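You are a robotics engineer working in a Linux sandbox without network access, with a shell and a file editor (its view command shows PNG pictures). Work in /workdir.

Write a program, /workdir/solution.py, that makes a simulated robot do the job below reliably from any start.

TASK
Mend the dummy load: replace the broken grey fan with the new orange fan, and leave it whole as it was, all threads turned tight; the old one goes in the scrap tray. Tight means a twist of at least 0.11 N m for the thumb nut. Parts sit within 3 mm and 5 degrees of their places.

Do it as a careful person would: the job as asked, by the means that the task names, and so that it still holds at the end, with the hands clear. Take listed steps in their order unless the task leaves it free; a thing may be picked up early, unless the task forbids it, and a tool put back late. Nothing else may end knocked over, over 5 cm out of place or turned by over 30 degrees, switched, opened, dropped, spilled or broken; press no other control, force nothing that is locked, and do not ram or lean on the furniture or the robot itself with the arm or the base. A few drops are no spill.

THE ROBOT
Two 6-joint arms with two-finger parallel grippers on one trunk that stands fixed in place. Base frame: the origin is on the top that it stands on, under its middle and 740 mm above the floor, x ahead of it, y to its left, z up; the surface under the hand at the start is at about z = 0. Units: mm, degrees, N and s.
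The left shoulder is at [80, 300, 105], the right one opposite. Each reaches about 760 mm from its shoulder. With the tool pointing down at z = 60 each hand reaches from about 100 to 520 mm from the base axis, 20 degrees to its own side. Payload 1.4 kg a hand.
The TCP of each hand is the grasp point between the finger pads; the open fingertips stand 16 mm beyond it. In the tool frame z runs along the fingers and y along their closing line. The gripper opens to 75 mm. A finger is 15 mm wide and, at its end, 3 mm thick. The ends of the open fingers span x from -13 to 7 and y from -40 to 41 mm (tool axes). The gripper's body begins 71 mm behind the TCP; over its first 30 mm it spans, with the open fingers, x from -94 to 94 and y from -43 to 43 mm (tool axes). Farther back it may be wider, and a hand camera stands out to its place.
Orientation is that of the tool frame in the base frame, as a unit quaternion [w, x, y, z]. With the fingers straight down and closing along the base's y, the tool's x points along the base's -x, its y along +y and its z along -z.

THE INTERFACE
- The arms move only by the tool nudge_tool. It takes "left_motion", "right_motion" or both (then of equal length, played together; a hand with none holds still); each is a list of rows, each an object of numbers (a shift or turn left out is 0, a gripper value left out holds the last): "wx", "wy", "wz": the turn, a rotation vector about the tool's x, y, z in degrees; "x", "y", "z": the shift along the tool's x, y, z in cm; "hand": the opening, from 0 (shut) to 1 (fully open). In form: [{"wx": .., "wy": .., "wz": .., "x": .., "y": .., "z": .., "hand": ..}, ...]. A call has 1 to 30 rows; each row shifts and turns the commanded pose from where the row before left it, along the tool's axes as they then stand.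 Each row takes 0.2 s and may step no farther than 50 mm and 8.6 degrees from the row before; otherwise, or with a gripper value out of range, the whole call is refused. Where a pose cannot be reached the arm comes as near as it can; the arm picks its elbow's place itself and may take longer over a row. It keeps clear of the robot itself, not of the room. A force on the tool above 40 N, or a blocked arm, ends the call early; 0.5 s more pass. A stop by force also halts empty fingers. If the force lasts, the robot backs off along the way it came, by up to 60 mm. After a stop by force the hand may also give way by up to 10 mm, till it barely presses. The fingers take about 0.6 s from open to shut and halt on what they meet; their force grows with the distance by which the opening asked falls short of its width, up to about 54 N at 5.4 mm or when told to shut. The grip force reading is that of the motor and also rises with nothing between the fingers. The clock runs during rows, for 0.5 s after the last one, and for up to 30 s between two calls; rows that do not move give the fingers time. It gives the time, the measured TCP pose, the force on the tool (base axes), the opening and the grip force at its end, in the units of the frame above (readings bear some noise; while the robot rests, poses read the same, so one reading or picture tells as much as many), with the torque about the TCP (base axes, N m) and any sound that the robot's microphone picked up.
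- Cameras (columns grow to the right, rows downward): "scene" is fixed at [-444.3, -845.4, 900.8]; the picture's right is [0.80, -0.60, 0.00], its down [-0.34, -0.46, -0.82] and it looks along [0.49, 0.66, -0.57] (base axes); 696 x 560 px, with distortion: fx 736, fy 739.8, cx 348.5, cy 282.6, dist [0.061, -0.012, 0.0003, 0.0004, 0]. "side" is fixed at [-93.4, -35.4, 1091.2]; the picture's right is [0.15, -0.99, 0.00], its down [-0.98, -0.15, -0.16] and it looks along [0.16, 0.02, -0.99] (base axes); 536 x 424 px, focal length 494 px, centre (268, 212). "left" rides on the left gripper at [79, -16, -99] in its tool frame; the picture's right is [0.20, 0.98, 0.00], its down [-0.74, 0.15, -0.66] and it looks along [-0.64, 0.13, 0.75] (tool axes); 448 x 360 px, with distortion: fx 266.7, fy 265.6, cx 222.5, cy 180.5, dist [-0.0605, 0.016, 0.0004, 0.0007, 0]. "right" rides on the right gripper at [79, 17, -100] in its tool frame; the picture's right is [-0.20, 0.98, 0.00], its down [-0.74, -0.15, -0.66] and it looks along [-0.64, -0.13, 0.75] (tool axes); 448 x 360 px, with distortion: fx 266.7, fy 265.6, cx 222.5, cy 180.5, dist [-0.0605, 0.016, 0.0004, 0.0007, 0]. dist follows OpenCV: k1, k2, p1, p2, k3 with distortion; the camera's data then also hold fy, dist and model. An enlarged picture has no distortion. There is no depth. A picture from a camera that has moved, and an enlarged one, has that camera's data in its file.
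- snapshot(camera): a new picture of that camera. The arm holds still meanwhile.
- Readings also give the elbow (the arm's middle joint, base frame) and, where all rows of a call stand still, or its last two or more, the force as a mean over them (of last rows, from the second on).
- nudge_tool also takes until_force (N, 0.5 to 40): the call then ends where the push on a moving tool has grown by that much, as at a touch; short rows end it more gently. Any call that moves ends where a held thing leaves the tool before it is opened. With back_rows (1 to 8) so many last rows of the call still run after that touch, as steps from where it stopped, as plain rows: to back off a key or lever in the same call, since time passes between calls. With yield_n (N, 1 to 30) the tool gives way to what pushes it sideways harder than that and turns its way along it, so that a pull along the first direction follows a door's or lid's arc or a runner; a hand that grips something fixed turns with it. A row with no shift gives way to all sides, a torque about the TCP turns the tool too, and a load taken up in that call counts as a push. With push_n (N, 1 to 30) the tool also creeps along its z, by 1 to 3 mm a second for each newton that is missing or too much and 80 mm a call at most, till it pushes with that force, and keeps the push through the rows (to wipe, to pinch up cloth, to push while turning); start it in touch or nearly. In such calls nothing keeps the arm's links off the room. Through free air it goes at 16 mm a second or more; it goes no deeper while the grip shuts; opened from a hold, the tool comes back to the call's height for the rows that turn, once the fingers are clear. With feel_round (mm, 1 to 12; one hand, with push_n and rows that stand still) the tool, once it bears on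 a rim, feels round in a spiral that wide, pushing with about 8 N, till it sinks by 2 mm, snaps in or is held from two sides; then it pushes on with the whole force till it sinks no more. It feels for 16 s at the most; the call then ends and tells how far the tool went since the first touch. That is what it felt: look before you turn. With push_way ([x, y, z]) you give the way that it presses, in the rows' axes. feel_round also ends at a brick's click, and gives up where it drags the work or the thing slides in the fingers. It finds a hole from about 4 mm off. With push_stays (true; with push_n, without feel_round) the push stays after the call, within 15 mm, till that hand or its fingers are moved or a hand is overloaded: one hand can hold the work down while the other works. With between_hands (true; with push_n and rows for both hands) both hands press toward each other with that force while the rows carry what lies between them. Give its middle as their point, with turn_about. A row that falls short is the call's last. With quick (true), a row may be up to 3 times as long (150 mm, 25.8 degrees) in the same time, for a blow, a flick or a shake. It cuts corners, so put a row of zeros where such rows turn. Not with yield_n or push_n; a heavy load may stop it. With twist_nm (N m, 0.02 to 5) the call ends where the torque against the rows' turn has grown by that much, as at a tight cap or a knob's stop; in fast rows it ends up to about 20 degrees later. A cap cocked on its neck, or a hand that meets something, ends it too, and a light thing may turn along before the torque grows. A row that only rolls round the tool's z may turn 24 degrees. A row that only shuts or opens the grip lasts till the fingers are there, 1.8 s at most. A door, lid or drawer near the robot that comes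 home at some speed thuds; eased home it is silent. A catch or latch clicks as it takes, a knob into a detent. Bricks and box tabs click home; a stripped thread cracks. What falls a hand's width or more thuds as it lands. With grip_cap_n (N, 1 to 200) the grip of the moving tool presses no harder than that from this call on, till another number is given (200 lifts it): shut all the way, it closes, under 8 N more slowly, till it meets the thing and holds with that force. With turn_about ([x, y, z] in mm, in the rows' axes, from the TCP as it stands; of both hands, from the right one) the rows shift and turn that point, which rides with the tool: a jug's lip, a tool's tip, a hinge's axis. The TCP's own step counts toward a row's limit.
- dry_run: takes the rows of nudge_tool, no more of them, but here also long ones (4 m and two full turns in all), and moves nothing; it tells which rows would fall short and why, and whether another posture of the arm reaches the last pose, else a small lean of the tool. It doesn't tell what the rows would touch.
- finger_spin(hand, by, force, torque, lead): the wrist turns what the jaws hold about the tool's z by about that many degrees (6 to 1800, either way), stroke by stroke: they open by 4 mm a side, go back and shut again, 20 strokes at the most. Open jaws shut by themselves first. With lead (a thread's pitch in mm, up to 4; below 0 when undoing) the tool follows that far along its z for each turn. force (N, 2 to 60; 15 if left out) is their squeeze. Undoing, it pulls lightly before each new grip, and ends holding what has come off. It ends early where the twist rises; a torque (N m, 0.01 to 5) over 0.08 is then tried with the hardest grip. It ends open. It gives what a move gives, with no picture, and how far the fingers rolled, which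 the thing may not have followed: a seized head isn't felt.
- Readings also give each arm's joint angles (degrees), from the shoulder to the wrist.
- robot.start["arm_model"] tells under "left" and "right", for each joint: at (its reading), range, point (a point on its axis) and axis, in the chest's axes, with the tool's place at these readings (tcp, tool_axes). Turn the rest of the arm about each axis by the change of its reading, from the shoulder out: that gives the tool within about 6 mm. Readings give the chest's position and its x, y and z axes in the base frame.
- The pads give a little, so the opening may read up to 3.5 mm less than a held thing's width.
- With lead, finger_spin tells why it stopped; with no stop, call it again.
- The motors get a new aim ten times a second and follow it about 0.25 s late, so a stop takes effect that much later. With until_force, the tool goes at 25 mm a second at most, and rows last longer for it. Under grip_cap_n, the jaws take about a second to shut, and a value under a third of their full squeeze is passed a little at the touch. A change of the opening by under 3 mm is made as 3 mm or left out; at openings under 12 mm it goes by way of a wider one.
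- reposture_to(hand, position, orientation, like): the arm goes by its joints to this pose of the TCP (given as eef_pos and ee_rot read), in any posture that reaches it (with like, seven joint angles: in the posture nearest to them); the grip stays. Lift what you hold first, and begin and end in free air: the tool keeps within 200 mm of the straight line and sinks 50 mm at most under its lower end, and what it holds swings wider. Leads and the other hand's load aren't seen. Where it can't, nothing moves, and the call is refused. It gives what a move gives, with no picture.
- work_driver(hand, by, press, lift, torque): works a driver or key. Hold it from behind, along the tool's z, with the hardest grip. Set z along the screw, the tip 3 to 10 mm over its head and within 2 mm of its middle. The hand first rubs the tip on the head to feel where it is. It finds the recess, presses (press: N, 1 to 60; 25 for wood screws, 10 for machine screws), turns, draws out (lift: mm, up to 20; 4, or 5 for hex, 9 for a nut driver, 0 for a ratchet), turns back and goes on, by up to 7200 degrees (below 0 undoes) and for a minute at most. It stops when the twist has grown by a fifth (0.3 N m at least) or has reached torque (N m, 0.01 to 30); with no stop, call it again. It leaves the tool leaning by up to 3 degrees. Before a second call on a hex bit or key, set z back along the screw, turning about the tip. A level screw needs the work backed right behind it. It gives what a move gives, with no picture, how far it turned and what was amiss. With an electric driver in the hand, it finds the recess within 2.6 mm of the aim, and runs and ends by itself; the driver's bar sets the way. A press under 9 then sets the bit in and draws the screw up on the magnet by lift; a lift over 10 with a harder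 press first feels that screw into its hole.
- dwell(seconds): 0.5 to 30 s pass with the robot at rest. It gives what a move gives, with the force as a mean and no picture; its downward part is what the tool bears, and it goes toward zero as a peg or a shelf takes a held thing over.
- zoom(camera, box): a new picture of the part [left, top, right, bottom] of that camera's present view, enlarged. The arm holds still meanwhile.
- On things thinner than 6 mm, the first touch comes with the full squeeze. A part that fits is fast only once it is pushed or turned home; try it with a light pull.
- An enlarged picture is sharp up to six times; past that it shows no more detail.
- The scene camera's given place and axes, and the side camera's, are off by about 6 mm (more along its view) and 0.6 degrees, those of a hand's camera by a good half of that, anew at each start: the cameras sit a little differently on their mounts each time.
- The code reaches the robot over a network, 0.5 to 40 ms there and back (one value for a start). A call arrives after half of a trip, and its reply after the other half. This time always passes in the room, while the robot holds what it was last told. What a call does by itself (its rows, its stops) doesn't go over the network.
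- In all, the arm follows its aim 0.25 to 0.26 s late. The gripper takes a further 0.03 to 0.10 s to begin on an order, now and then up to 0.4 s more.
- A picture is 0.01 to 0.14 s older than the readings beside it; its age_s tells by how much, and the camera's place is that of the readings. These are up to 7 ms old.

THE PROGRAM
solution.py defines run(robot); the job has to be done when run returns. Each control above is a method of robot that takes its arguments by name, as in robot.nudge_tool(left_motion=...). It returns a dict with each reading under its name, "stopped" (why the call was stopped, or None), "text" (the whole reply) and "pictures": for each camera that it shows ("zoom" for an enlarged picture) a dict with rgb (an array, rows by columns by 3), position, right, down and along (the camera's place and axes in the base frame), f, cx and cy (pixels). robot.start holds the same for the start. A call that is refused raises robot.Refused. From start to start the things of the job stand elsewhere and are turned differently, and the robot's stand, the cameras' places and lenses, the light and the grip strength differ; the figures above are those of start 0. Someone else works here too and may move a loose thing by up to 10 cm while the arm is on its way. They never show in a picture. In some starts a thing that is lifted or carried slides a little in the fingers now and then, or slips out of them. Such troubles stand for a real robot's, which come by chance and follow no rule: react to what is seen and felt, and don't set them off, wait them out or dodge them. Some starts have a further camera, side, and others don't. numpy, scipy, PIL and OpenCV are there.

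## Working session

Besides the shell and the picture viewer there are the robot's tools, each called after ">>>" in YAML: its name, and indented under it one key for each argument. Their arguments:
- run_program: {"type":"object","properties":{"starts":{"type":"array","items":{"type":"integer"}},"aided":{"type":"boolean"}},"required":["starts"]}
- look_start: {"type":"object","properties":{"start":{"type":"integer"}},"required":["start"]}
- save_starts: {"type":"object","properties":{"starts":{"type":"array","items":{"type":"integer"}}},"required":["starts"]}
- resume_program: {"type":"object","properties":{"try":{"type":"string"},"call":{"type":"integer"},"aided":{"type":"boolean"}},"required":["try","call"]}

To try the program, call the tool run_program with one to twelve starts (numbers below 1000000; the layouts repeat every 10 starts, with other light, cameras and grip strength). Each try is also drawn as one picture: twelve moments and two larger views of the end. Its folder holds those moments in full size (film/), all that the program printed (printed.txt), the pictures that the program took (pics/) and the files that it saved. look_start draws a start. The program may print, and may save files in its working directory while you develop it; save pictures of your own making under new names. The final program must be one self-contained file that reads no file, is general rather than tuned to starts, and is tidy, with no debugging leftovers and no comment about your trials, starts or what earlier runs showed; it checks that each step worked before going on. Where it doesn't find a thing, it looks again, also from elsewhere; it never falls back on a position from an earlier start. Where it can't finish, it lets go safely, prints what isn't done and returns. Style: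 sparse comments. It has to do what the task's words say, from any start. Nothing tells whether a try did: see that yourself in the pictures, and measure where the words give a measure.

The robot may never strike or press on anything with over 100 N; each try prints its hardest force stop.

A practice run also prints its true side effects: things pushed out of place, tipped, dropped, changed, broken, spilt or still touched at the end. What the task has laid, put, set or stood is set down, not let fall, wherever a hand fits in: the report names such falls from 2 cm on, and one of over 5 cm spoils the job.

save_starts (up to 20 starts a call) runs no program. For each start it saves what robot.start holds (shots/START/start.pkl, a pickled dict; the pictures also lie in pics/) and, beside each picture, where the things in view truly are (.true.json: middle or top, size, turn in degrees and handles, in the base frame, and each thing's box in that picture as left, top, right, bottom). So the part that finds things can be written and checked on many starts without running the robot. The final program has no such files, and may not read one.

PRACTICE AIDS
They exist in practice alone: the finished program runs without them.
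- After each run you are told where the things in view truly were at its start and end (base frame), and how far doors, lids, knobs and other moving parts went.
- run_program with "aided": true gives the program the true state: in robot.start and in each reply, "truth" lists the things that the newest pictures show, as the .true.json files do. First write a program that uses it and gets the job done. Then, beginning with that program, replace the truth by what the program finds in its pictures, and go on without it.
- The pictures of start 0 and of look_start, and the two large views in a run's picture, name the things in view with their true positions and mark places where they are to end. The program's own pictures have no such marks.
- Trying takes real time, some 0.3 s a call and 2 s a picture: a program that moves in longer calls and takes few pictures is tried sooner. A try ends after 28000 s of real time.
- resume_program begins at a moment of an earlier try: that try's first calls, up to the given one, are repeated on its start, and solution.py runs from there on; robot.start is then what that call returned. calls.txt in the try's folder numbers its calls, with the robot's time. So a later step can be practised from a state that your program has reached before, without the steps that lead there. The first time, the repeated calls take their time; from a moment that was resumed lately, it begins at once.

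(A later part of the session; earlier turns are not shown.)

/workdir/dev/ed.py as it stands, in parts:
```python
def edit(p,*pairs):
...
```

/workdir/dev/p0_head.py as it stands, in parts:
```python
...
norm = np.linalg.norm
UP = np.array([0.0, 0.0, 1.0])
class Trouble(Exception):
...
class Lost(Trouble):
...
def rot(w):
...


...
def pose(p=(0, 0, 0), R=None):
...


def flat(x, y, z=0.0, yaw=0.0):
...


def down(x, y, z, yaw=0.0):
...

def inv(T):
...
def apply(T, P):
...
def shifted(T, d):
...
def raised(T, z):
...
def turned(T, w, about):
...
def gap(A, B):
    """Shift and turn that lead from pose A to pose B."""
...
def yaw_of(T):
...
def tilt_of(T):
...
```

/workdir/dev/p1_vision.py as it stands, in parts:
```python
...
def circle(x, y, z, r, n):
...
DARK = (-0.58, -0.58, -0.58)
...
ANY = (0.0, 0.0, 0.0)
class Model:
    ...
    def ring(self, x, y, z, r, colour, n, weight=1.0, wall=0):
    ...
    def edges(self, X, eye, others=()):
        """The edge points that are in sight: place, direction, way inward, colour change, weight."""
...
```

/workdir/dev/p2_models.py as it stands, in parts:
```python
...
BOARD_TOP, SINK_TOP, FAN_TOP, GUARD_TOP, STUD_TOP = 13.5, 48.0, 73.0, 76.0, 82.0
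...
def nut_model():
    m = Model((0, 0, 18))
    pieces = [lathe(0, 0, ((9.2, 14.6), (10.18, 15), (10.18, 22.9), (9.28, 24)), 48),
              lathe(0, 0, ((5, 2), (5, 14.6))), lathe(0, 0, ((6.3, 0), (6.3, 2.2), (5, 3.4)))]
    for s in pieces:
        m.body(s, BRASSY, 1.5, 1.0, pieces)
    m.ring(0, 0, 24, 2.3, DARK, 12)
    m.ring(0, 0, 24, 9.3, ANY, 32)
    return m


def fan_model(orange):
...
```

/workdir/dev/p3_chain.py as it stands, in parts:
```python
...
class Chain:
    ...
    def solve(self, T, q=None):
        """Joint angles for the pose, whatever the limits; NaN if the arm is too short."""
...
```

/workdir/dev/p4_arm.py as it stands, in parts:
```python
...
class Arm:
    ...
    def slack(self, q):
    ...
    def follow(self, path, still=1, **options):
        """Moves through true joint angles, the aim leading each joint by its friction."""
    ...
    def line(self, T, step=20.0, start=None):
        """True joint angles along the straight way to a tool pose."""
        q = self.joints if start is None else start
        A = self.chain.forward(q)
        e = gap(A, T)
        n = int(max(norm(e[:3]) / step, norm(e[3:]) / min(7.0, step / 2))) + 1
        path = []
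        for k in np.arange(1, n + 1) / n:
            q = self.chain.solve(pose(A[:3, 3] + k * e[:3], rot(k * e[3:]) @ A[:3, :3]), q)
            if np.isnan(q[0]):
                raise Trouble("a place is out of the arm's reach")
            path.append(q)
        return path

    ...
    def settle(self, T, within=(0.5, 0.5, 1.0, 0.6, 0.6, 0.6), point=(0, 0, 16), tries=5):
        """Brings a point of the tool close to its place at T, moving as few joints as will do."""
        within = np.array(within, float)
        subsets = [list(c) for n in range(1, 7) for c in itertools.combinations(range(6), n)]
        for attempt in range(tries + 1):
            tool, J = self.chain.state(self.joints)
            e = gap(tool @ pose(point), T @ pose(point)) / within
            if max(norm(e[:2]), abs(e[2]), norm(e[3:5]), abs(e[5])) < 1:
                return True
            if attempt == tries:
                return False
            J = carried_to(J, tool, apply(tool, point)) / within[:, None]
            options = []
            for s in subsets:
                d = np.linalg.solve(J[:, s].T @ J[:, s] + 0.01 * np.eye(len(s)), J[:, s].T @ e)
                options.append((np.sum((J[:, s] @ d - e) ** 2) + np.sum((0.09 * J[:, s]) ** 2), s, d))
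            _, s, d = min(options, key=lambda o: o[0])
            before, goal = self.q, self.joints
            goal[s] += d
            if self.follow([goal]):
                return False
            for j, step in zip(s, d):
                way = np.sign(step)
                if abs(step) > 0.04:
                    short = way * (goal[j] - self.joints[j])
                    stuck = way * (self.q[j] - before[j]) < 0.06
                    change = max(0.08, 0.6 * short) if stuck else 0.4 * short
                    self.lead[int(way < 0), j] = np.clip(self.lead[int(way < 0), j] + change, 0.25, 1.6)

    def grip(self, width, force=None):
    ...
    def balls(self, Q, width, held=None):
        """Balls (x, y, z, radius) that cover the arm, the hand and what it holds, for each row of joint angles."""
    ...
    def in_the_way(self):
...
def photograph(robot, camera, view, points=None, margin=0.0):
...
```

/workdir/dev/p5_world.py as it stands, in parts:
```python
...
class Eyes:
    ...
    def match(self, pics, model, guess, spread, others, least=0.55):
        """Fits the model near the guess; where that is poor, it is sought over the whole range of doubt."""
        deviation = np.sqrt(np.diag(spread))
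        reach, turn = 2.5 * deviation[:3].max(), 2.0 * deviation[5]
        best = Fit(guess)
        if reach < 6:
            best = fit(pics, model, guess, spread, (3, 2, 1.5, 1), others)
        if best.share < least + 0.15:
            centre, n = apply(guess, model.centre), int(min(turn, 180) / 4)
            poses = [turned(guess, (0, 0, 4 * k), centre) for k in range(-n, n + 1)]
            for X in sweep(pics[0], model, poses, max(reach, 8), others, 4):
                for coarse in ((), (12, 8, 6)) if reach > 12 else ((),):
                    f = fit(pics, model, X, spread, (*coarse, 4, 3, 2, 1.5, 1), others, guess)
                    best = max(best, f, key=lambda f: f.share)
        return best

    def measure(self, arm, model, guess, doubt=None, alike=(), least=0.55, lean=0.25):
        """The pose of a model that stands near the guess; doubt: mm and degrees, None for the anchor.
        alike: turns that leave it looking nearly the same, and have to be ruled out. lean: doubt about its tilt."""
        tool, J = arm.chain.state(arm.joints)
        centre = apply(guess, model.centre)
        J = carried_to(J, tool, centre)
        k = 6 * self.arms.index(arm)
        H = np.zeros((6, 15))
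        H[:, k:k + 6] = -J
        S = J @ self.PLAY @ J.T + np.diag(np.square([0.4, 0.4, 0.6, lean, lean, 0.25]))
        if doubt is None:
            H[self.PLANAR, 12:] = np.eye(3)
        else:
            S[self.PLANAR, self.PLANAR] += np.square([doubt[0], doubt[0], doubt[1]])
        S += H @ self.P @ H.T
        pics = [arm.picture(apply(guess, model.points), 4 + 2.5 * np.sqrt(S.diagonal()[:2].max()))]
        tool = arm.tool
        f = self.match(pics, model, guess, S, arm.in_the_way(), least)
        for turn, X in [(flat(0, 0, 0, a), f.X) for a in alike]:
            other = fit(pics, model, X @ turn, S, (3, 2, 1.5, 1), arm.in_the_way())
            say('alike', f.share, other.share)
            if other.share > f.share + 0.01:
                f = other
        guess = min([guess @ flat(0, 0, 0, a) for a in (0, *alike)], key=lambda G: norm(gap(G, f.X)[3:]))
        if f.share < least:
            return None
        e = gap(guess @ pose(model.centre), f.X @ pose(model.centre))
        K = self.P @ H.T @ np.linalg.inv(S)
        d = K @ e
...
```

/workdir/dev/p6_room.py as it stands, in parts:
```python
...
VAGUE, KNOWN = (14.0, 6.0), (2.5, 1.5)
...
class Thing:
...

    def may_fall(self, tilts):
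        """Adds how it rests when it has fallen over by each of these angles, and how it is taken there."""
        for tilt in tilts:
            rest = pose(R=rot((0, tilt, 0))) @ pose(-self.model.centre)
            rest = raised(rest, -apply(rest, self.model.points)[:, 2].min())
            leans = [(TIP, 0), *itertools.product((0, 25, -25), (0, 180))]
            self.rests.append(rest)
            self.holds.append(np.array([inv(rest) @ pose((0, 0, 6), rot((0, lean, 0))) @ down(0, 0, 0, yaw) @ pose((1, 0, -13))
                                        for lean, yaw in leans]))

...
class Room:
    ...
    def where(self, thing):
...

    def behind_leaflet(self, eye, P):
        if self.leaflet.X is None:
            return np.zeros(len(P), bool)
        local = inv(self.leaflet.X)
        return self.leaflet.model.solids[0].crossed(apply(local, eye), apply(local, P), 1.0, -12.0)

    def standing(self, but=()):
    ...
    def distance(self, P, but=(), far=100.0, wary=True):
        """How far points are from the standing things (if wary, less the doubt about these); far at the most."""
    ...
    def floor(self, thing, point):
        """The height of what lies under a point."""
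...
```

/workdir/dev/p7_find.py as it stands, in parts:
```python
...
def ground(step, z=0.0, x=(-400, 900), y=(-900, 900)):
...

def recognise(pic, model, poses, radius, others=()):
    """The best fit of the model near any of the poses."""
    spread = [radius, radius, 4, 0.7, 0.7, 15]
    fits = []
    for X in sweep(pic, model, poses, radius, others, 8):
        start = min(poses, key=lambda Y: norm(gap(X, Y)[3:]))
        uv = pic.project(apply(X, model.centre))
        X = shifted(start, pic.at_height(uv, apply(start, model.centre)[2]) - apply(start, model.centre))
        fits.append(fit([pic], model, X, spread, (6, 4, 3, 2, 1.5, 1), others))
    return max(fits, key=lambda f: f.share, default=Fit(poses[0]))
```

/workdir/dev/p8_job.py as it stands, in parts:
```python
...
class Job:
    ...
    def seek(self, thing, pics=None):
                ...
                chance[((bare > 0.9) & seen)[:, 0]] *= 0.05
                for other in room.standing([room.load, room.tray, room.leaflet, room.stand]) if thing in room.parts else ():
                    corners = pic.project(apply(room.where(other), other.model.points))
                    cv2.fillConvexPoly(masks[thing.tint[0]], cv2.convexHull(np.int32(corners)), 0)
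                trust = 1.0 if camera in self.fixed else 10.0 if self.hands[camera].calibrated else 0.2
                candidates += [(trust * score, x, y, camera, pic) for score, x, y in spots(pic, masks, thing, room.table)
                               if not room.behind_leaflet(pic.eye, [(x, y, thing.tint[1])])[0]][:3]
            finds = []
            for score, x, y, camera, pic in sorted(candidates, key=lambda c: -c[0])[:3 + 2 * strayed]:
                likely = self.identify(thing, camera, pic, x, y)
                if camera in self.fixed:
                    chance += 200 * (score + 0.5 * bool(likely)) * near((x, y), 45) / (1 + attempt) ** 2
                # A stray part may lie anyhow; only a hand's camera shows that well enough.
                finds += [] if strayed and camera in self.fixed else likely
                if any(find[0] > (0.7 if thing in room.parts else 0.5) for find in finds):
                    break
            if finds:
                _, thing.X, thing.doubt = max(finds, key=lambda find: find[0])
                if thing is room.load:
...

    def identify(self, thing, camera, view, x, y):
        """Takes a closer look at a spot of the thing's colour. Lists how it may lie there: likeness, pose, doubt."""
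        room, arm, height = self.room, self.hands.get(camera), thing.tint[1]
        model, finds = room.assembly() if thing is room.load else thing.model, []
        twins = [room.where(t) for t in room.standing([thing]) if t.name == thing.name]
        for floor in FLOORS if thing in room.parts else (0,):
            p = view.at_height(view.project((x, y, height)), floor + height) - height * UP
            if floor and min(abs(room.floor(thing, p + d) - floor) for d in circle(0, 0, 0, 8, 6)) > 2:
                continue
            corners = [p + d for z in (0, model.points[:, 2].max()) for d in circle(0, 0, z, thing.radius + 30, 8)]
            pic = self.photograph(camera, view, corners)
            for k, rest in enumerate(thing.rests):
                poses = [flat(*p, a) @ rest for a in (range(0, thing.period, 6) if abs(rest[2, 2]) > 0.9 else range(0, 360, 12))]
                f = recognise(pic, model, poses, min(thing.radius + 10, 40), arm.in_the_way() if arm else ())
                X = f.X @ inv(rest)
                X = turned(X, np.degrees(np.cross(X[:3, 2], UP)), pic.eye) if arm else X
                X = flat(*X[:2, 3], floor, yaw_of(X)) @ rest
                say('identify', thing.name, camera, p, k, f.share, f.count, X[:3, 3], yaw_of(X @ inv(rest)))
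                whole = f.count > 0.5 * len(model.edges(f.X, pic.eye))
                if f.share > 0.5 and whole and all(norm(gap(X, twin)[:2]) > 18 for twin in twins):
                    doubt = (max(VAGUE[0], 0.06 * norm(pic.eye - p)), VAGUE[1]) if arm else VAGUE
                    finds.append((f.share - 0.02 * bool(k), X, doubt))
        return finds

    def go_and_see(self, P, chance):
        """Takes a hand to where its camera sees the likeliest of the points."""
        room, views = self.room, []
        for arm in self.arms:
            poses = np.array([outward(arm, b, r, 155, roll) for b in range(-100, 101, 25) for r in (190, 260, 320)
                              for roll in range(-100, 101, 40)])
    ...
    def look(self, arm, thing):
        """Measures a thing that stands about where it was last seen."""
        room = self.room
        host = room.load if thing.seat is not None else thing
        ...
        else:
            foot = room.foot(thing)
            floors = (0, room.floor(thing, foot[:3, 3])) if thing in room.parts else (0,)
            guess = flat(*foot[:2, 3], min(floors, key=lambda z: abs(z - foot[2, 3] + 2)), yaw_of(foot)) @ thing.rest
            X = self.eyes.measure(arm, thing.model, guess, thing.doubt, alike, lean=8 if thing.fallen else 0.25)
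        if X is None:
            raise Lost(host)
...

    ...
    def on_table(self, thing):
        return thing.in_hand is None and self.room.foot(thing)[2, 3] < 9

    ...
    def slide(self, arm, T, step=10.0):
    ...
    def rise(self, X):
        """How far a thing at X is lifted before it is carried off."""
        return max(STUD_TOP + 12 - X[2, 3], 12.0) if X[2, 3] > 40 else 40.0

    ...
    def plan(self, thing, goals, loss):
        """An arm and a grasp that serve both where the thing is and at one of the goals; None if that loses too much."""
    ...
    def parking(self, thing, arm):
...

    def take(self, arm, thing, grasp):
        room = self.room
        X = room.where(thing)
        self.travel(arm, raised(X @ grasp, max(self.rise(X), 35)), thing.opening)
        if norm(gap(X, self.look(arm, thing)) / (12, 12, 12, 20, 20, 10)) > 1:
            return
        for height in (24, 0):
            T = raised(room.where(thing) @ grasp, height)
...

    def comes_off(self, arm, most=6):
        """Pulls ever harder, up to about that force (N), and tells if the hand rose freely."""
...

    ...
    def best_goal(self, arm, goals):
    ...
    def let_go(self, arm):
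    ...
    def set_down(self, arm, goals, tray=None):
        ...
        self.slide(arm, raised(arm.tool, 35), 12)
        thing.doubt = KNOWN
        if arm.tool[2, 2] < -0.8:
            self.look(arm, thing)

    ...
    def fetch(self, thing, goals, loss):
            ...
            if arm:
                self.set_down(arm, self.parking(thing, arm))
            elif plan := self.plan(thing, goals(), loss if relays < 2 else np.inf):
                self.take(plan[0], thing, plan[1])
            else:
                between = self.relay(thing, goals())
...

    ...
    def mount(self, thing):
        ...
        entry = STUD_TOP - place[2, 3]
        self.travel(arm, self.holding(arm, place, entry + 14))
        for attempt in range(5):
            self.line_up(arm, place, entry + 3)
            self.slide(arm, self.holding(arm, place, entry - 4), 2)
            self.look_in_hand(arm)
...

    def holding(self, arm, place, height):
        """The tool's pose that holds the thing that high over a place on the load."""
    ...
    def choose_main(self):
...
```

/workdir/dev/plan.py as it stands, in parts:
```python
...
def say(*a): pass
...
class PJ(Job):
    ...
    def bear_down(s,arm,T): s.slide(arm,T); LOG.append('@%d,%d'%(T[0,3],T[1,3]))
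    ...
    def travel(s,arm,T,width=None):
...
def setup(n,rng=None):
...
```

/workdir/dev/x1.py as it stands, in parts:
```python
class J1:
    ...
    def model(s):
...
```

```bash
cd /workdir/dev; python3 - <<'E'
from ed import edit
edit('p2_models.py',('''    m.ring(0, 0, 24, 9.3, ANY, 32)
''','''    m.ring(0, 0, 24, 9.3, ANY, 32)
    m.ring(0, 0, 0, 2.3, DARK, 16, 1.5)
    m.ring(0, 0, 0, 6.2, ANY, 20, 0.5)
'''))
edit('p4_arm.py',('''            if np.isnan(q[0]):
                raise Trouble''','''            if self.slack(q) < -2:
                raise Trouble'''),
('''            if self.follow([goal]):
                return False''','''            if np.abs(d).max() > 12 or self.follow([goal]):
                return False'''))
edit('p5_world.py',('''    def measure(self, arm, model, guess, doubt=None, alike=(), least=0.55, lean=0.25):
        """The pose of a model that stands near the guess; doubt: mm and degrees, None for the anchor.
        alike: turns that leave it looking nearly the same, and have to be ruled out. lean: doubt about its tilt."""
''','''    def measure(self, arm, model, guess, doubt=None, alike=(), least=0.55, height=0.6, lean=0.25, others=()):
        """The pose of a model that stands near the guess; doubt: mm and degrees, None for the anchor.
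        alike: turns that leave it looking nearly the same, and have to be ruled out. height, lean: doubt about these."""
'''),
('[0.4, 0.4, 0.6, lean, lean, 0.25]','[0.4, 0.4, height, lean, lean, 0.25]'),
('''        tool = arm.tool
        f = self.match(pics, model, guess, S, arm.in_the_way(), least)
''','''        tool, others = arm.tool, [*arm.in_the_way(), *others]
        f = self.match(pics, model, guess, S, others, least)
'''),
('(3, 2, 1.5, 1), arm.in_the_way())','(3, 2, 1.5, 1), others)'))
edit('p6_room.py',('''            rest = pose(R=rot((0, tilt, 0))) @ pose(-self.model.centre)
            rest = raised(rest, -apply(rest, self.model.points)[:, 2].min())
''','''            rest = self.grounded(rot((0, tilt, 0)))
'''),
('''    def may_fall(self, tilts):''','''    def grounded(self, R):
        """Its pose, turned by R, with its middle over the origin and its lowest point level with that."""
        X = pose(R=R) @ pose(-self.model.centre)
        return raised(X, -apply(X, self.model.points)[:, 2].min())

    def attitudes(self):
        """The ways in which it may lean on something."""
        tilts = range(0, 166 if len(self.rests) > 1 else 61, 15)
        return [self.grounded(rot(w) @ rot((0, 0, spin))) for tilt in tilts
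                for w in circle(0, 0, 0, tilt, int(24 * np.sin(np.radians(tilt))) + 1)
                for spin in range(0, min(self.period, 90), 13)]

    def may_fall(self, tilts):'''),
('''    def behind_leaflet(self, eye, P):''','''    def level(self, thing):
        """The nearest pose in which a loose thing lies squarely on what is under it."""
        foot = self.foot(thing)
        floors = (0, self.floor(thing, foot[:3, 3])) if thing in self.parts else (0,)
        return flat(*foot[:2, 3], min(floors, key=lambda z: abs(z - foot[2, 3] + 2)), yaw_of(foot)) @ thing.rest

    def askew(self, thing):
        e = gap(thing.X, self.level(thing))
        return thing in self.parts and (abs(e[2]) > 4 or norm(e[3:]) > (10 if thing.fallen else 4))

    def neighbours(self, thing, p):
        """The models and poses of what may hide a part of a thing at p."""
        return [(t.model, self.where(t)) for t in self.standing([thing, self.leaflet, self.stand])
                if t.doubt == KNOWN or t.seat is not None if norm(self.where(t)[:2, 3] - p[:2]) < t.radius + thing.radius + 30]

    def behind_leaflet(self, eye, P):'''))
edit('p7_find.py',('''def recognise(pic, model, poses, radius, others=()):
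    """The best fit of the model near any of the poses."""
    spread = [radius, radius, 4, 0.7, 0.7, 15]''','''def recognise(pic, model, poses, radius, others=(), lean=0.7):
    """The best fit of the model near any of the poses."""
    spread = [radius, radius, 3.3 + lean, lean, lean, 15]'''))
edit('p8_job.py',
('''            for score, x, y, camera, pic in sorted(candidates, key=lambda c: -c[0])[:3 + 2 * strayed]:
                likely = self.identify(thing, camera, pic, x, y)
''','''            for rank, (score, x, y, camera, pic) in enumerate(sorted(candidates, key=lambda c: -c[0])[:3 + 2 * strayed]):
                likely = self.identify(thing, camera, pic, x, y, strayed and camera in self.hands and rank < 2)
'''),
('''    def identify(self, thing, camera, view, x, y):''','''    def identify(self, thing, camera, view, x, y, anyhow):'''),
('''            pic = self.photograph(camera, view, corners)
            for k, rest in enumerate(thing.rests):
                poses = [flat(*p, a) @ rest for a in (range(0, thing.period, 6) if abs(rest[2, 2]) > 0.9 else range(0, 360, 12))]
                f = recognise(pic, model, poses, min(thing.radius + 10, 40), arm.in_the_way() if arm else ())
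                X = f.X @ inv(rest)
                X = turned(X, np.degrees(np.cross(X[:3, 2], UP)), pic.eye) if arm else X
                X = flat(*X[:2, 3], floor, yaw_of(X)) @ rest
                say('identify', thing.name, camera, p, k, f.share, f.count, X[:3, 3], yaw_of(X @ inv(rest)))
                whole = f.count > 0.5 * len(model.edges(f.X, pic.eye))
                if f.share > 0.5 and whole and all(norm(gap(X, twin)[:2]) > 18 for twin in twins):
                    doubt = (max(VAGUE[0], 0.06 * norm(pic.eye - p)), VAGUE[1]) if arm else VAGUE
                    finds.append((f.share - 0.02 * bool(k), X, doubt))
        return finds
''','''            pic = self.photograph(camera, view, corners)
            radius, others, fits = min(thing.radius + 10, 40), arm.in_the_way() if arm else (), []
            for k, rest in enumerate(thing.rests):
                poses = [flat(*p, a) @ rest for a in (range(0, thing.period, 6) if abs(rest[2, 2]) > 0.9 else range(0, 360, 12))]
                f = recognise(pic, model, poses, radius, others)
                X = f.X @ inv(rest)
                X = turned(X, np.degrees(np.cross(X[:3, 2], UP)), pic.eye) if arm else X
                fits.append((f.share - 0.02 * bool(k), f, flat(*X[:2, 3], floor, yaw_of(X)) @ rest))
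            if anyhow and max(likeness for likeness, *_ in fits + finds) < 0.7:
                f = recognise(pic, model, [shifted(X, p) for X in thing.attitudes()], radius - 8, others, 10)
                f = recognise(pic, model, [f.X @ flat(0, 0, 0, a) for a in (0, *thing.alike)], 8, others, 10)
                fits.append((f.share - 0.08, f, f.X))
            for likeness, f, X in fits:
                say('identify', thing.name, camera, p, likeness, f.count, X[:3, 3], tilt_of(X), yaw_of(X))
                whole = f.count > 0.5 * len(model.edges(f.X, pic.eye))
                if likeness > 0.5 and whole and X[2, 3] > -12 and all(norm(gap(X, twin)[:2]) > 18 for twin in twins):
                    finds.append((likeness, X, (max(VAGUE[0], 0.06 * norm(pic.eye - p)), VAGUE[1]) if arm else VAGUE))
        return finds
'''),
('''            foot = room.foot(thing)
            floors = (0, room.floor(thing, foot[:3, 3])) if thing in room.parts else (0,)
            guess = flat(*foot[:2, 3], min(floors, key=lambda z: abs(z - foot[2, 3] + 2)), yaw_of(foot)) @ thing.rest
            X = self.eyes.measure(arm, thing.model, guess, thing.doubt, alike, lean=8 if thing.fallen else 0.25)
''','''            guess, play = (thing.X, (4, 8)) if room.askew(thing) else (room.level(thing), (0.6, 8 if thing.fallen else 0.25))
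            others = room.neighbours(thing, guess[:3, 3]) if thing in room.parts else ()
            X = self.eyes.measure(arm, thing.model, guess, thing.doubt, alike, 0.55, *play, others)
'''),
('''        return thing.in_hand is None and self.room.foot(thing)[2, 3] < 9''',
 '''        return thing.in_hand is None and self.room.foot(thing)[2, 3] < 9 and not self.room.askew(thing)'''),
('''        return max(STUD_TOP + 12 - X[2, 3], 12.0) if X[2, 3] > 40 else 40.0''',
 '''        return max(STUD_TOP + 12 - X[2, 3], 12.0) + 40 * norm(X[2, :2]) if X[2, 3] > 40 else 40.0'''),
('''    def take(self, arm, thing, grasp):
        room = self.room
        X = room.where(thing)
        self.travel(arm, raised(X @ grasp, max(self.rise(X), 35)), thing.opening)
        if norm(gap(X, self.look(arm, thing)) / (12, 12, 12, 20, 20, 10)) > 1:
            return
''','''    def reach_round(self, arm, thing, grasp):
        """Brings the open fingers round the thing; False if it turns out to lie otherwise than thought."""
        room = self.room
        X = room.where(thing)
        self.travel(arm, raised(X @ grasp, max(self.rise(X), 35)), thing.opening)
        if norm(gap(X, self.look(arm, thing)) / (12, 12, 12, 20, 20, 10)) > 1:
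            return False
'''),
('''        tool = arm.tool
        if norm(gap(tool, T) / (4, 4, 4, 5, 5, 5)) > 1:
            raise Trouble(f"the fingers do not get round the {thing.name}")
        arm.grip(0, 40)
''','''        if norm(gap(arm.tool, T) / (4, 4, 4, 5, 5, 5)) > 1:
            raise Trouble(f"the fingers do not get round the {thing.name}")
        return True

    def take(self, arm, thing, grasp):
        room = self.room
        if not self.reach_round(arm, thing, grasp):
            return
        tool = arm.tool
        arm.grip(0, 40)
'''),
('''    def comes_off(self, arm, most=6):''','''    def free_up(self, thing):
        """Lifts a thing out of a corner with whatever grip there is room for, and lays it on open ground."""
        room, tools = self.room, []
        for yaw in range(0, 360, 10):
            T = down(*apply(thing.X, thing.model.centre) + 11 * UP, yaw)
            across = apply(inv(T) @ thing.X, thing.model.points)[:, 1]
            if np.ptp(across) < thing.opening - 6:
                tools.append(T @ pose((0, (across.max() + across.min()) / 2, 0)))
        merits = [(merit, arm, T) for arm in self.arms if tools for merit, T in zip(room.merit(arm, np.array(tools), thing, 40), tools)]
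        merit, arm, T = max(merits, key=lambda m: m[0], default=(-np.inf, None, None))
        if np.isinf(merit):
            raise Trouble(f"no hand gets at the {thing.name}")
        if self.reach_round(arm, thing, inv(thing.X) @ T):
            T, X = arm.tool, thing.X
            arm.grip(0, 20)
            arm.held, thing.in_hand = thing, inv(T) @ X
            self.slide(arm, raised(T, self.rise(X)), 6)
            T = self.best_goal(arm, self.parking(thing, arm)) @ inv(thing.in_hand)
            self.travel(arm, raised(T, 40))
            self.slide(arm, raised(T, 14))
            self.bear_down(arm, raised(T, 6))
            raise Lost(self.let_go(arm))

    def comes_off(self, arm, most=6):'''),
('''        thing.doubt = KNOWN
        if arm.tool[2, 2] < -0.8:''','''        thing.X, thing.doubt = room.level(thing), KNOWN
        if arm.tool[2, 2] < -0.8:'''),
('''                self.set_down(arm, self.parking(thing, arm))
            elif plan''','''                self.set_down(arm, self.parking(thing, arm))
            elif thing.seat is None and np.isinf(self.merits(thing, thing.X[None]).max()):
                self.free_up(thing)
            elif plan'''),
('''        self.travel(arm, self.holding(arm, place, entry + 14))
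        for attempt in range(5):
''','''        for attempt in range(5):
            self.travel(arm, self.holding(arm, place, entry + 14))
'''))
E
cd ..; (dev/mk dev/plan.py 0 > /tmp/a.txt &  dev/mk dev/plan_tip.py 0 1 > /tmp/b.txt; wait); grep -c . /tmp/a.txt /tmp/b.txt; grep -E "FAIL|Error" /tmp/a.txt /tmp/b.txt | cut -c1-400
```

```text
/tmp/a.txt:10
/tmp/b.txt:20
/tmp/b.txt:0 1 0s k2 at [306. 116.] gap 13 FAIL no hand gets at the thumb nut
/tmp/b.txt:0 8 0s k3 at [ 328. -265.] gap 16 FAIL no hand gets at the thumb nut
```

```bash
cd /workdir; cat > dev/t.py <<'E'
exec(open('/workdir/dev/plan.py').read().split("if __name__")[0])
for n,xy in((1,(306,116)),(8,(328,-265))):
  j=setup(n); r=j.room; j.choose_main(); r.load.doubt=KNOWN
  t=r.nuts[0]; t.seat=None; t.X=flat(*xy,0,0)@t.rests[2]
  for arm in j.arms:
    for yaw in range(0,360,30):
      q=arm.chain.solve(down(*xy,21,yaw))
      if arm.slack(q)>3:
        P,rad=arm.balls(q[None],35)
        d={u.name:(r.distance(P,[v for v in r.things if v is not u])-rad)[0] for u in r.standing([t])}
        m=min(d,key=lambda k:d[k].min()); print(n,arm.side,yaw,m,d[m].min().round(1),rad[d[m].argmin()],P[0,d[m].argmin()],r.merit(arm,down(*xy,21,yaw)[None],t,40))
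E
dev/mk dev/t.py
```

```text
1 left 0 leaflet -45.3 10.0 [392.   86.5  93. ] [-inf]
1 left 30 leaflet -45.3 10.0 [395.23 133.45  93.  ] [-inf]
1 left 60 leaflet -23.1 10.0 [374.55 175.73  93.  ] [-inf]
1 left 210 leaflet -17.6 20.0 [370.51 172.38 127.77] [-inf]
1 left 240 leaflet -2.4 2.5 [324.45 109.97   7.5 ] [1.86]
1 left 270 leaflet -5.4 14.0 [334.5  61.   69. ] [-inf]
1 left 300 leaflet -31.0 10.0 [374.55  56.27  93.  ] [-inf]
1 left 330 leaflet -47.6 10.0 [395.23  98.55  93.  ] [-inf]
1 right 150 leaflet -24.9 20.0 [370.94  59.14 129.26] [-inf]
1 right 300 leaflet -31.0 10.0 [374.55  56.27  93.  ] [-inf]
1 right 330 leaflet -47.6 10.0 [395.23  98.55  93.  ] [-inf]
8 right 0 leaflet -54.4 45.0 [ 411.27 -260.56  187.25] [-inf]
8 right 30 leaflet -75.9 45.0 [ 404.92 -235.7   187.25] [-inf]
8 right 60 leaflet -61.5 10.0 [ 396.55 -205.27   93.  ] [-inf]
8 right 90 leaflet -40.4 14.0 [ 356.5 -235.    69. ] [-inf]
8 right 120 leaflet -29.7 14.0 [ 349.68 -245.55   69.  ] [-inf]
8 right 270 leaflet -8.0 20.0 [ 345.02 -180.86  129.08] [-inf]
8 right 300 leaflet -22.0 18.0 [ 358.98 -258.66  109.  ] [-inf]
8 right 330 leaflet -31.6 14.0 [ 347.45 -243.32   69.  ] [-inf]
```

```bash
cd /workdir; ls; ls dev; wc -l dev/p*.py; cat dev/build; cat dev/x7.py; cat dev/x8.py; cat dev/harness.py
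```

```text
__pycache__
dev
pics
runs
shots
solution.py
start0
v
asm.py
ba.py
base0.py
bound.npy
bound2.npy
build
dry.pkl
ed.py
harness.py
kin.py
log
mk
p0_head.py
p1_vision.py
p2_models.py
p3_chain.py
p4_arm.py
p5_world.py
p6_room.py
p7_find.py
p8_job.py
plan.py
plan_tip.py
resF.pkl
resL.pkl
resL2.pkl
t.py
t1.py
t2.py
tri.py
util.py
x1.py
x2.py
x3.py
x4.py
x5.py
x6.py
x7.py
x8.py
x9.py
   103 dev/p0_head.py
   292 dev/p1_vision.py
   115 dev/p2_models.py
    64 dev/p3_chain.py
   230 dev/p4_arm.py
    86 dev/p5_world.py
   254 dev/p6_room.py
   118 dev/p7_find.py
   777 dev/p8_job.py
    89 dev/plan.py
    23 dev/plan_tip.py
  2151 total
#!/bin/bash
cd /workdir; cat dev/p[0-9]_*.py dev/harness.py "$1" > solution.py; python3 -m py_compile solution.py
def run(robot,resume=None,first=0):
    W=time.time(); robot=begin(robot)
    j=restore(resume) if resume else Job(robot)
    if first:
        steps=Job.steps; Job.steps=lambda s:steps(s)[first:]
    j.do(); print(f'wall {time.time()-W:.0f} cpu {time.process_time():.0f}')
# deliberate drops, to practise the recovery
DROP=[None]; RNG=[None]
_nudge=Arm.nudge
def nudge(self,rows,**o):
    if DROP[0] is not None and self.held and len(rows)>=6 and sys._getframe(3).f_code.co_name=='travel':
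        k=int(np.clip(len(rows)*DROP[0],1,len(rows)-2)); DROP[0]=None
        rows=rows[:k+3]; rows[k]['hand']=min(1,(self.held.width+14)/75)
        _nudge(self,rows,**o); self.aim=None; t=self.release(); self.note(self.robot.dwell(seconds=1))
        print(f'\n#{PROXY.n} DROP {t.name} at {t.X[:3,3].round()}',end=' '); raise Lost(t)
    return _nudge(self,rows,**o)
Arm.nudge=nudge
_seek=Job.seek
def seek(s,thing,pics=None):
    _seek(s,thing,pics)
    if pics is None:
        key={'thumb nut':'thumb nut','guard':'white fan guard','grey fan':'broken grey fan','orange fan':'new orange fan'}.get(thing.name)
        print(f'#{PROXY.n} found k{thing.fallen} {apply(thing.X,thing.model.centre).round()} tilt {tilt_of(thing.X):.0f} truth',[(t['centre'],t['tilt']) for t in PROXY.truth if t['name']==key and 'centre' in t],end=' ')
Job.seek=seek
def cycle(j,thing):
    r=j.room
    places=thing.home@(turns(0,0,THREAD) if thing in r.nuts else np.eye(4)[None])
    arm=j.bring(thing,lambda:r.load.X@places)
    return arm,places
def run(robot):
    W=time.time(); robot=begin(robot); j=Job(robot); r=j.room
    rng=np.random.default_rng(int(robot.start['left_wrist_force'][0]*10+robot.start['left_eef_pos'][0]*10+1000))
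    j.insist(j.survey); nut=r.nuts[0]
    j.insist(j.unscrew,nut)
    for n in range(5):
        DROP[0]=rng.uniform(.45,.85)
        def away():
            if DROP[0] is None: return
            arm=j.holder(nut); j.lift(arm,125-arm.tool[2,3]); 
            j.travel(arm,raised(j.best_goal(arm,j.parking(nut,arm))@inv(nut.in_hand),70))
        def both():
            away(); arm,places=cycle(j,nut); j.travel(arm,j.holding(arm,places[j.room.merit(arm,r.load.X@places@inv(nut.in_hand),nut,12).argmax()],25))
        try: j.insist(both); print(f'#{PROXY.n} OK t={PROXY.t:.0f}',end=' ')
        except Exception as e: print('GAVE UP',repr(e),brief()); checkpoint(j,'end'); break
    for arm in j.arms: j.insist(j.withdraw,arm)
    print(f'wall {time.time()-W:.0f}')

# ======== development harness ========
import os, types, sys, pickle, time, json, traceback
np.set_printoptions(precision=2,suppress=True,linewidth=220)
_m=types.ModuleType(__name__); 
class Proxy:
    """Counts and logs the calls."""
    def __init__(s,robot): s._r=robot; s.start=robot.start; s.Refused=robot.Refused; s.n=0; s.h='left'; s.truth=robot.start.get('truth'); s.t=0
    def __reduce__(s): return (_proxy,())
    def __getattr__(s,name):
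        def f(**k):
            s.n+=1
            o=getattr(s._r,name)(**k)
            if 'truth' in o: s.truth=o['truth']
            s.t=o.get('time_s',s.t)
            if name not in('zoom','snapshot','dry_run'):
                h=s.h=k.get('hand') or ('left' if 'left_motion' in k else 'right' if 'right_motion' in k else s.h)
                extra={a:b for a,b in o.items() if not a.startswith(('left_','right_','chest','left j','right j')) and a not in('text','truth','pictures','time_s','stops so far') and not a.startswith('stopped ') and b}
                opts={a:b for a,b in k.items() if not a.endswith('_motion') and a not in('hand','position','orientation','like')}
                CALLS.write(f"#{s.n} t={s.t:.1f} {name} {h} rows={len(k.get(h+'_motion',[]))} {opts} p={o[h+'_eef_pos']} q={o[h+'_joint angles']} F={o[h+'_wrist_force']} M={o[h+'_moment']} w={o[h+'_gripper_width']} g={o[h+'_grip_force']} {extra}\n"); CALLS.flush()
                if extra and 'torque grew' not in str(extra): print(f"   #{s.n} {name} {opts} w={o[h+'_gripper_width']} {str(list(extra.values())[0])[:110]}")
            return o
        return f
def _proxy(): return PROXY
def begin(robot):
    global PROXY,CALLS
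    CALLS=open('moves.txt','w'); PROXY=Proxy(robot); os.makedirs('fits',exist_ok=True)
    _m.__dict__.update(globals()); sys.modules[__name__]=_m
    return PROXY
def checkpoint(job,name):
    pickle.dump((job,PROXY.n),open(f'cp_{name}.pkl','wb')); print(f'[{name} #{PROXY.n} t={PROXY.t:.0f}]',end=' ')
def restore(path):
    job,PROXY.n=pickle.load(open(path,'rb')); return job
def overlay(pic,items,z=2):
    im=cv2.resize(np.clip(pic.rgb,0,255).astype(np.uint8)[:,:,::-1],None,fx=z,fy=z,interpolation=cv2.INTER_CUBIC).copy()
    for model,X,others in items:
        E,uv,n=in_picture(pic,model.edges(X,pic.eye,others),X)
        if not len(E): continue
        off,clear=find_edges(pic,E,uv,n,2)
        for p,o,c in zip(uv,off,clear):
            q=((p+.5)*z-.5)*16
            cv2.circle(im,(int(q[0]),int(q[1])),14,(0,255,255) if (abs(o)<1 and c>.3) else (255,0,255),-1,cv2.LINE_AA,4)
    return im
_match=Eyes.match; NFIT=[0]
def match_logged(self,pics,model,guess,spread,others,least=0.55):
    t=time.process_time(); f=_match(self,pics,model,guess,spread,others,least); NFIT[0]+=1
    who=sys._getframe(1).f_code.co_name; name=f'fits/{PROXY.n:04d}_{NFIT[0]:03d}_{who}'
    CALLS.write(f"    fit {name} share={f.share:.2f} n={f.count} d={gap(guess@pose(model.centre),f.X@pose(model.centre))} sd={np.sqrt(np.diag(f.cov))} cpu={time.process_time()-t:.1f}\n")
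    cv2.imwrite(name+'.jpg',overlay(pics[0],[(model,f.X,others)]))
    pickle.dump(dict(pics=[dict(rgb=p.rgb.astype(np.uint8),T=p.T,f=p.f,c=p.c,dist=p.dist) for p in pics],guess=guess,spread=spread,X=f.X,share=f.share,tool=others[0][1] if others else None,others=[o[1] for o in others]),open(name+'.pkl','wb'))
    return f
Eyes.match=match_logged
def true_pose(o,name,k=0):
    t=[t for t in o if t['name']==name and 'centre' in t][k]
    X=flat(*t['centre'][:2],t['foot_top_z'][0],t['yaw'])
    return X@flat(0,3.5) if name in('new orange fan','broken grey fan') else X
QUIET=('crept','grip','identify','nut','pull','alike','hover','at 5','aligned','lowered','down','started','pushed','mounted','twist','bare','done','survey')
def say(*a):
    print(f'#{PROXY.n}',*(a[:2] if a[0] in('TROUBLE','tight') else a)) if a[0] not in QUIET else 0; CALLS.write('  '+' '.join(str(x) for x in a)+'\n')
def brief():
    return ' '.join(f"{t['name'].split()[-2][:3]}{[int(v) for v in t['centre']]}y{t['yaw']:.0f}t{t['tilt']}".replace(' ','') for t in PROXY.truth or [] if 'centre' in t and t['name'] not in('fan leaflet',))
def truth_survey(j,robot):
    r=j.room; rng=np.random.default_rng(1)
    for t,name in((r.load,'dummy load'),(r.new,'new orange fan'),(r.tray,'scrap tray'),(r.leaflet,'fan leaflet')):
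        if any(x['name']==name for x in robot.truth): t.X=true_pose(robot.truth,name)@flat(*rng.normal(0,5,2),0,rng.normal(0,2))
    r.table=table_outline([Picture(robot.start['pictures']['scene'])],r.load.X[:2,3])
    j.eyes.move_anchor(r.load.X,VAGUE); j.choose_main()
```

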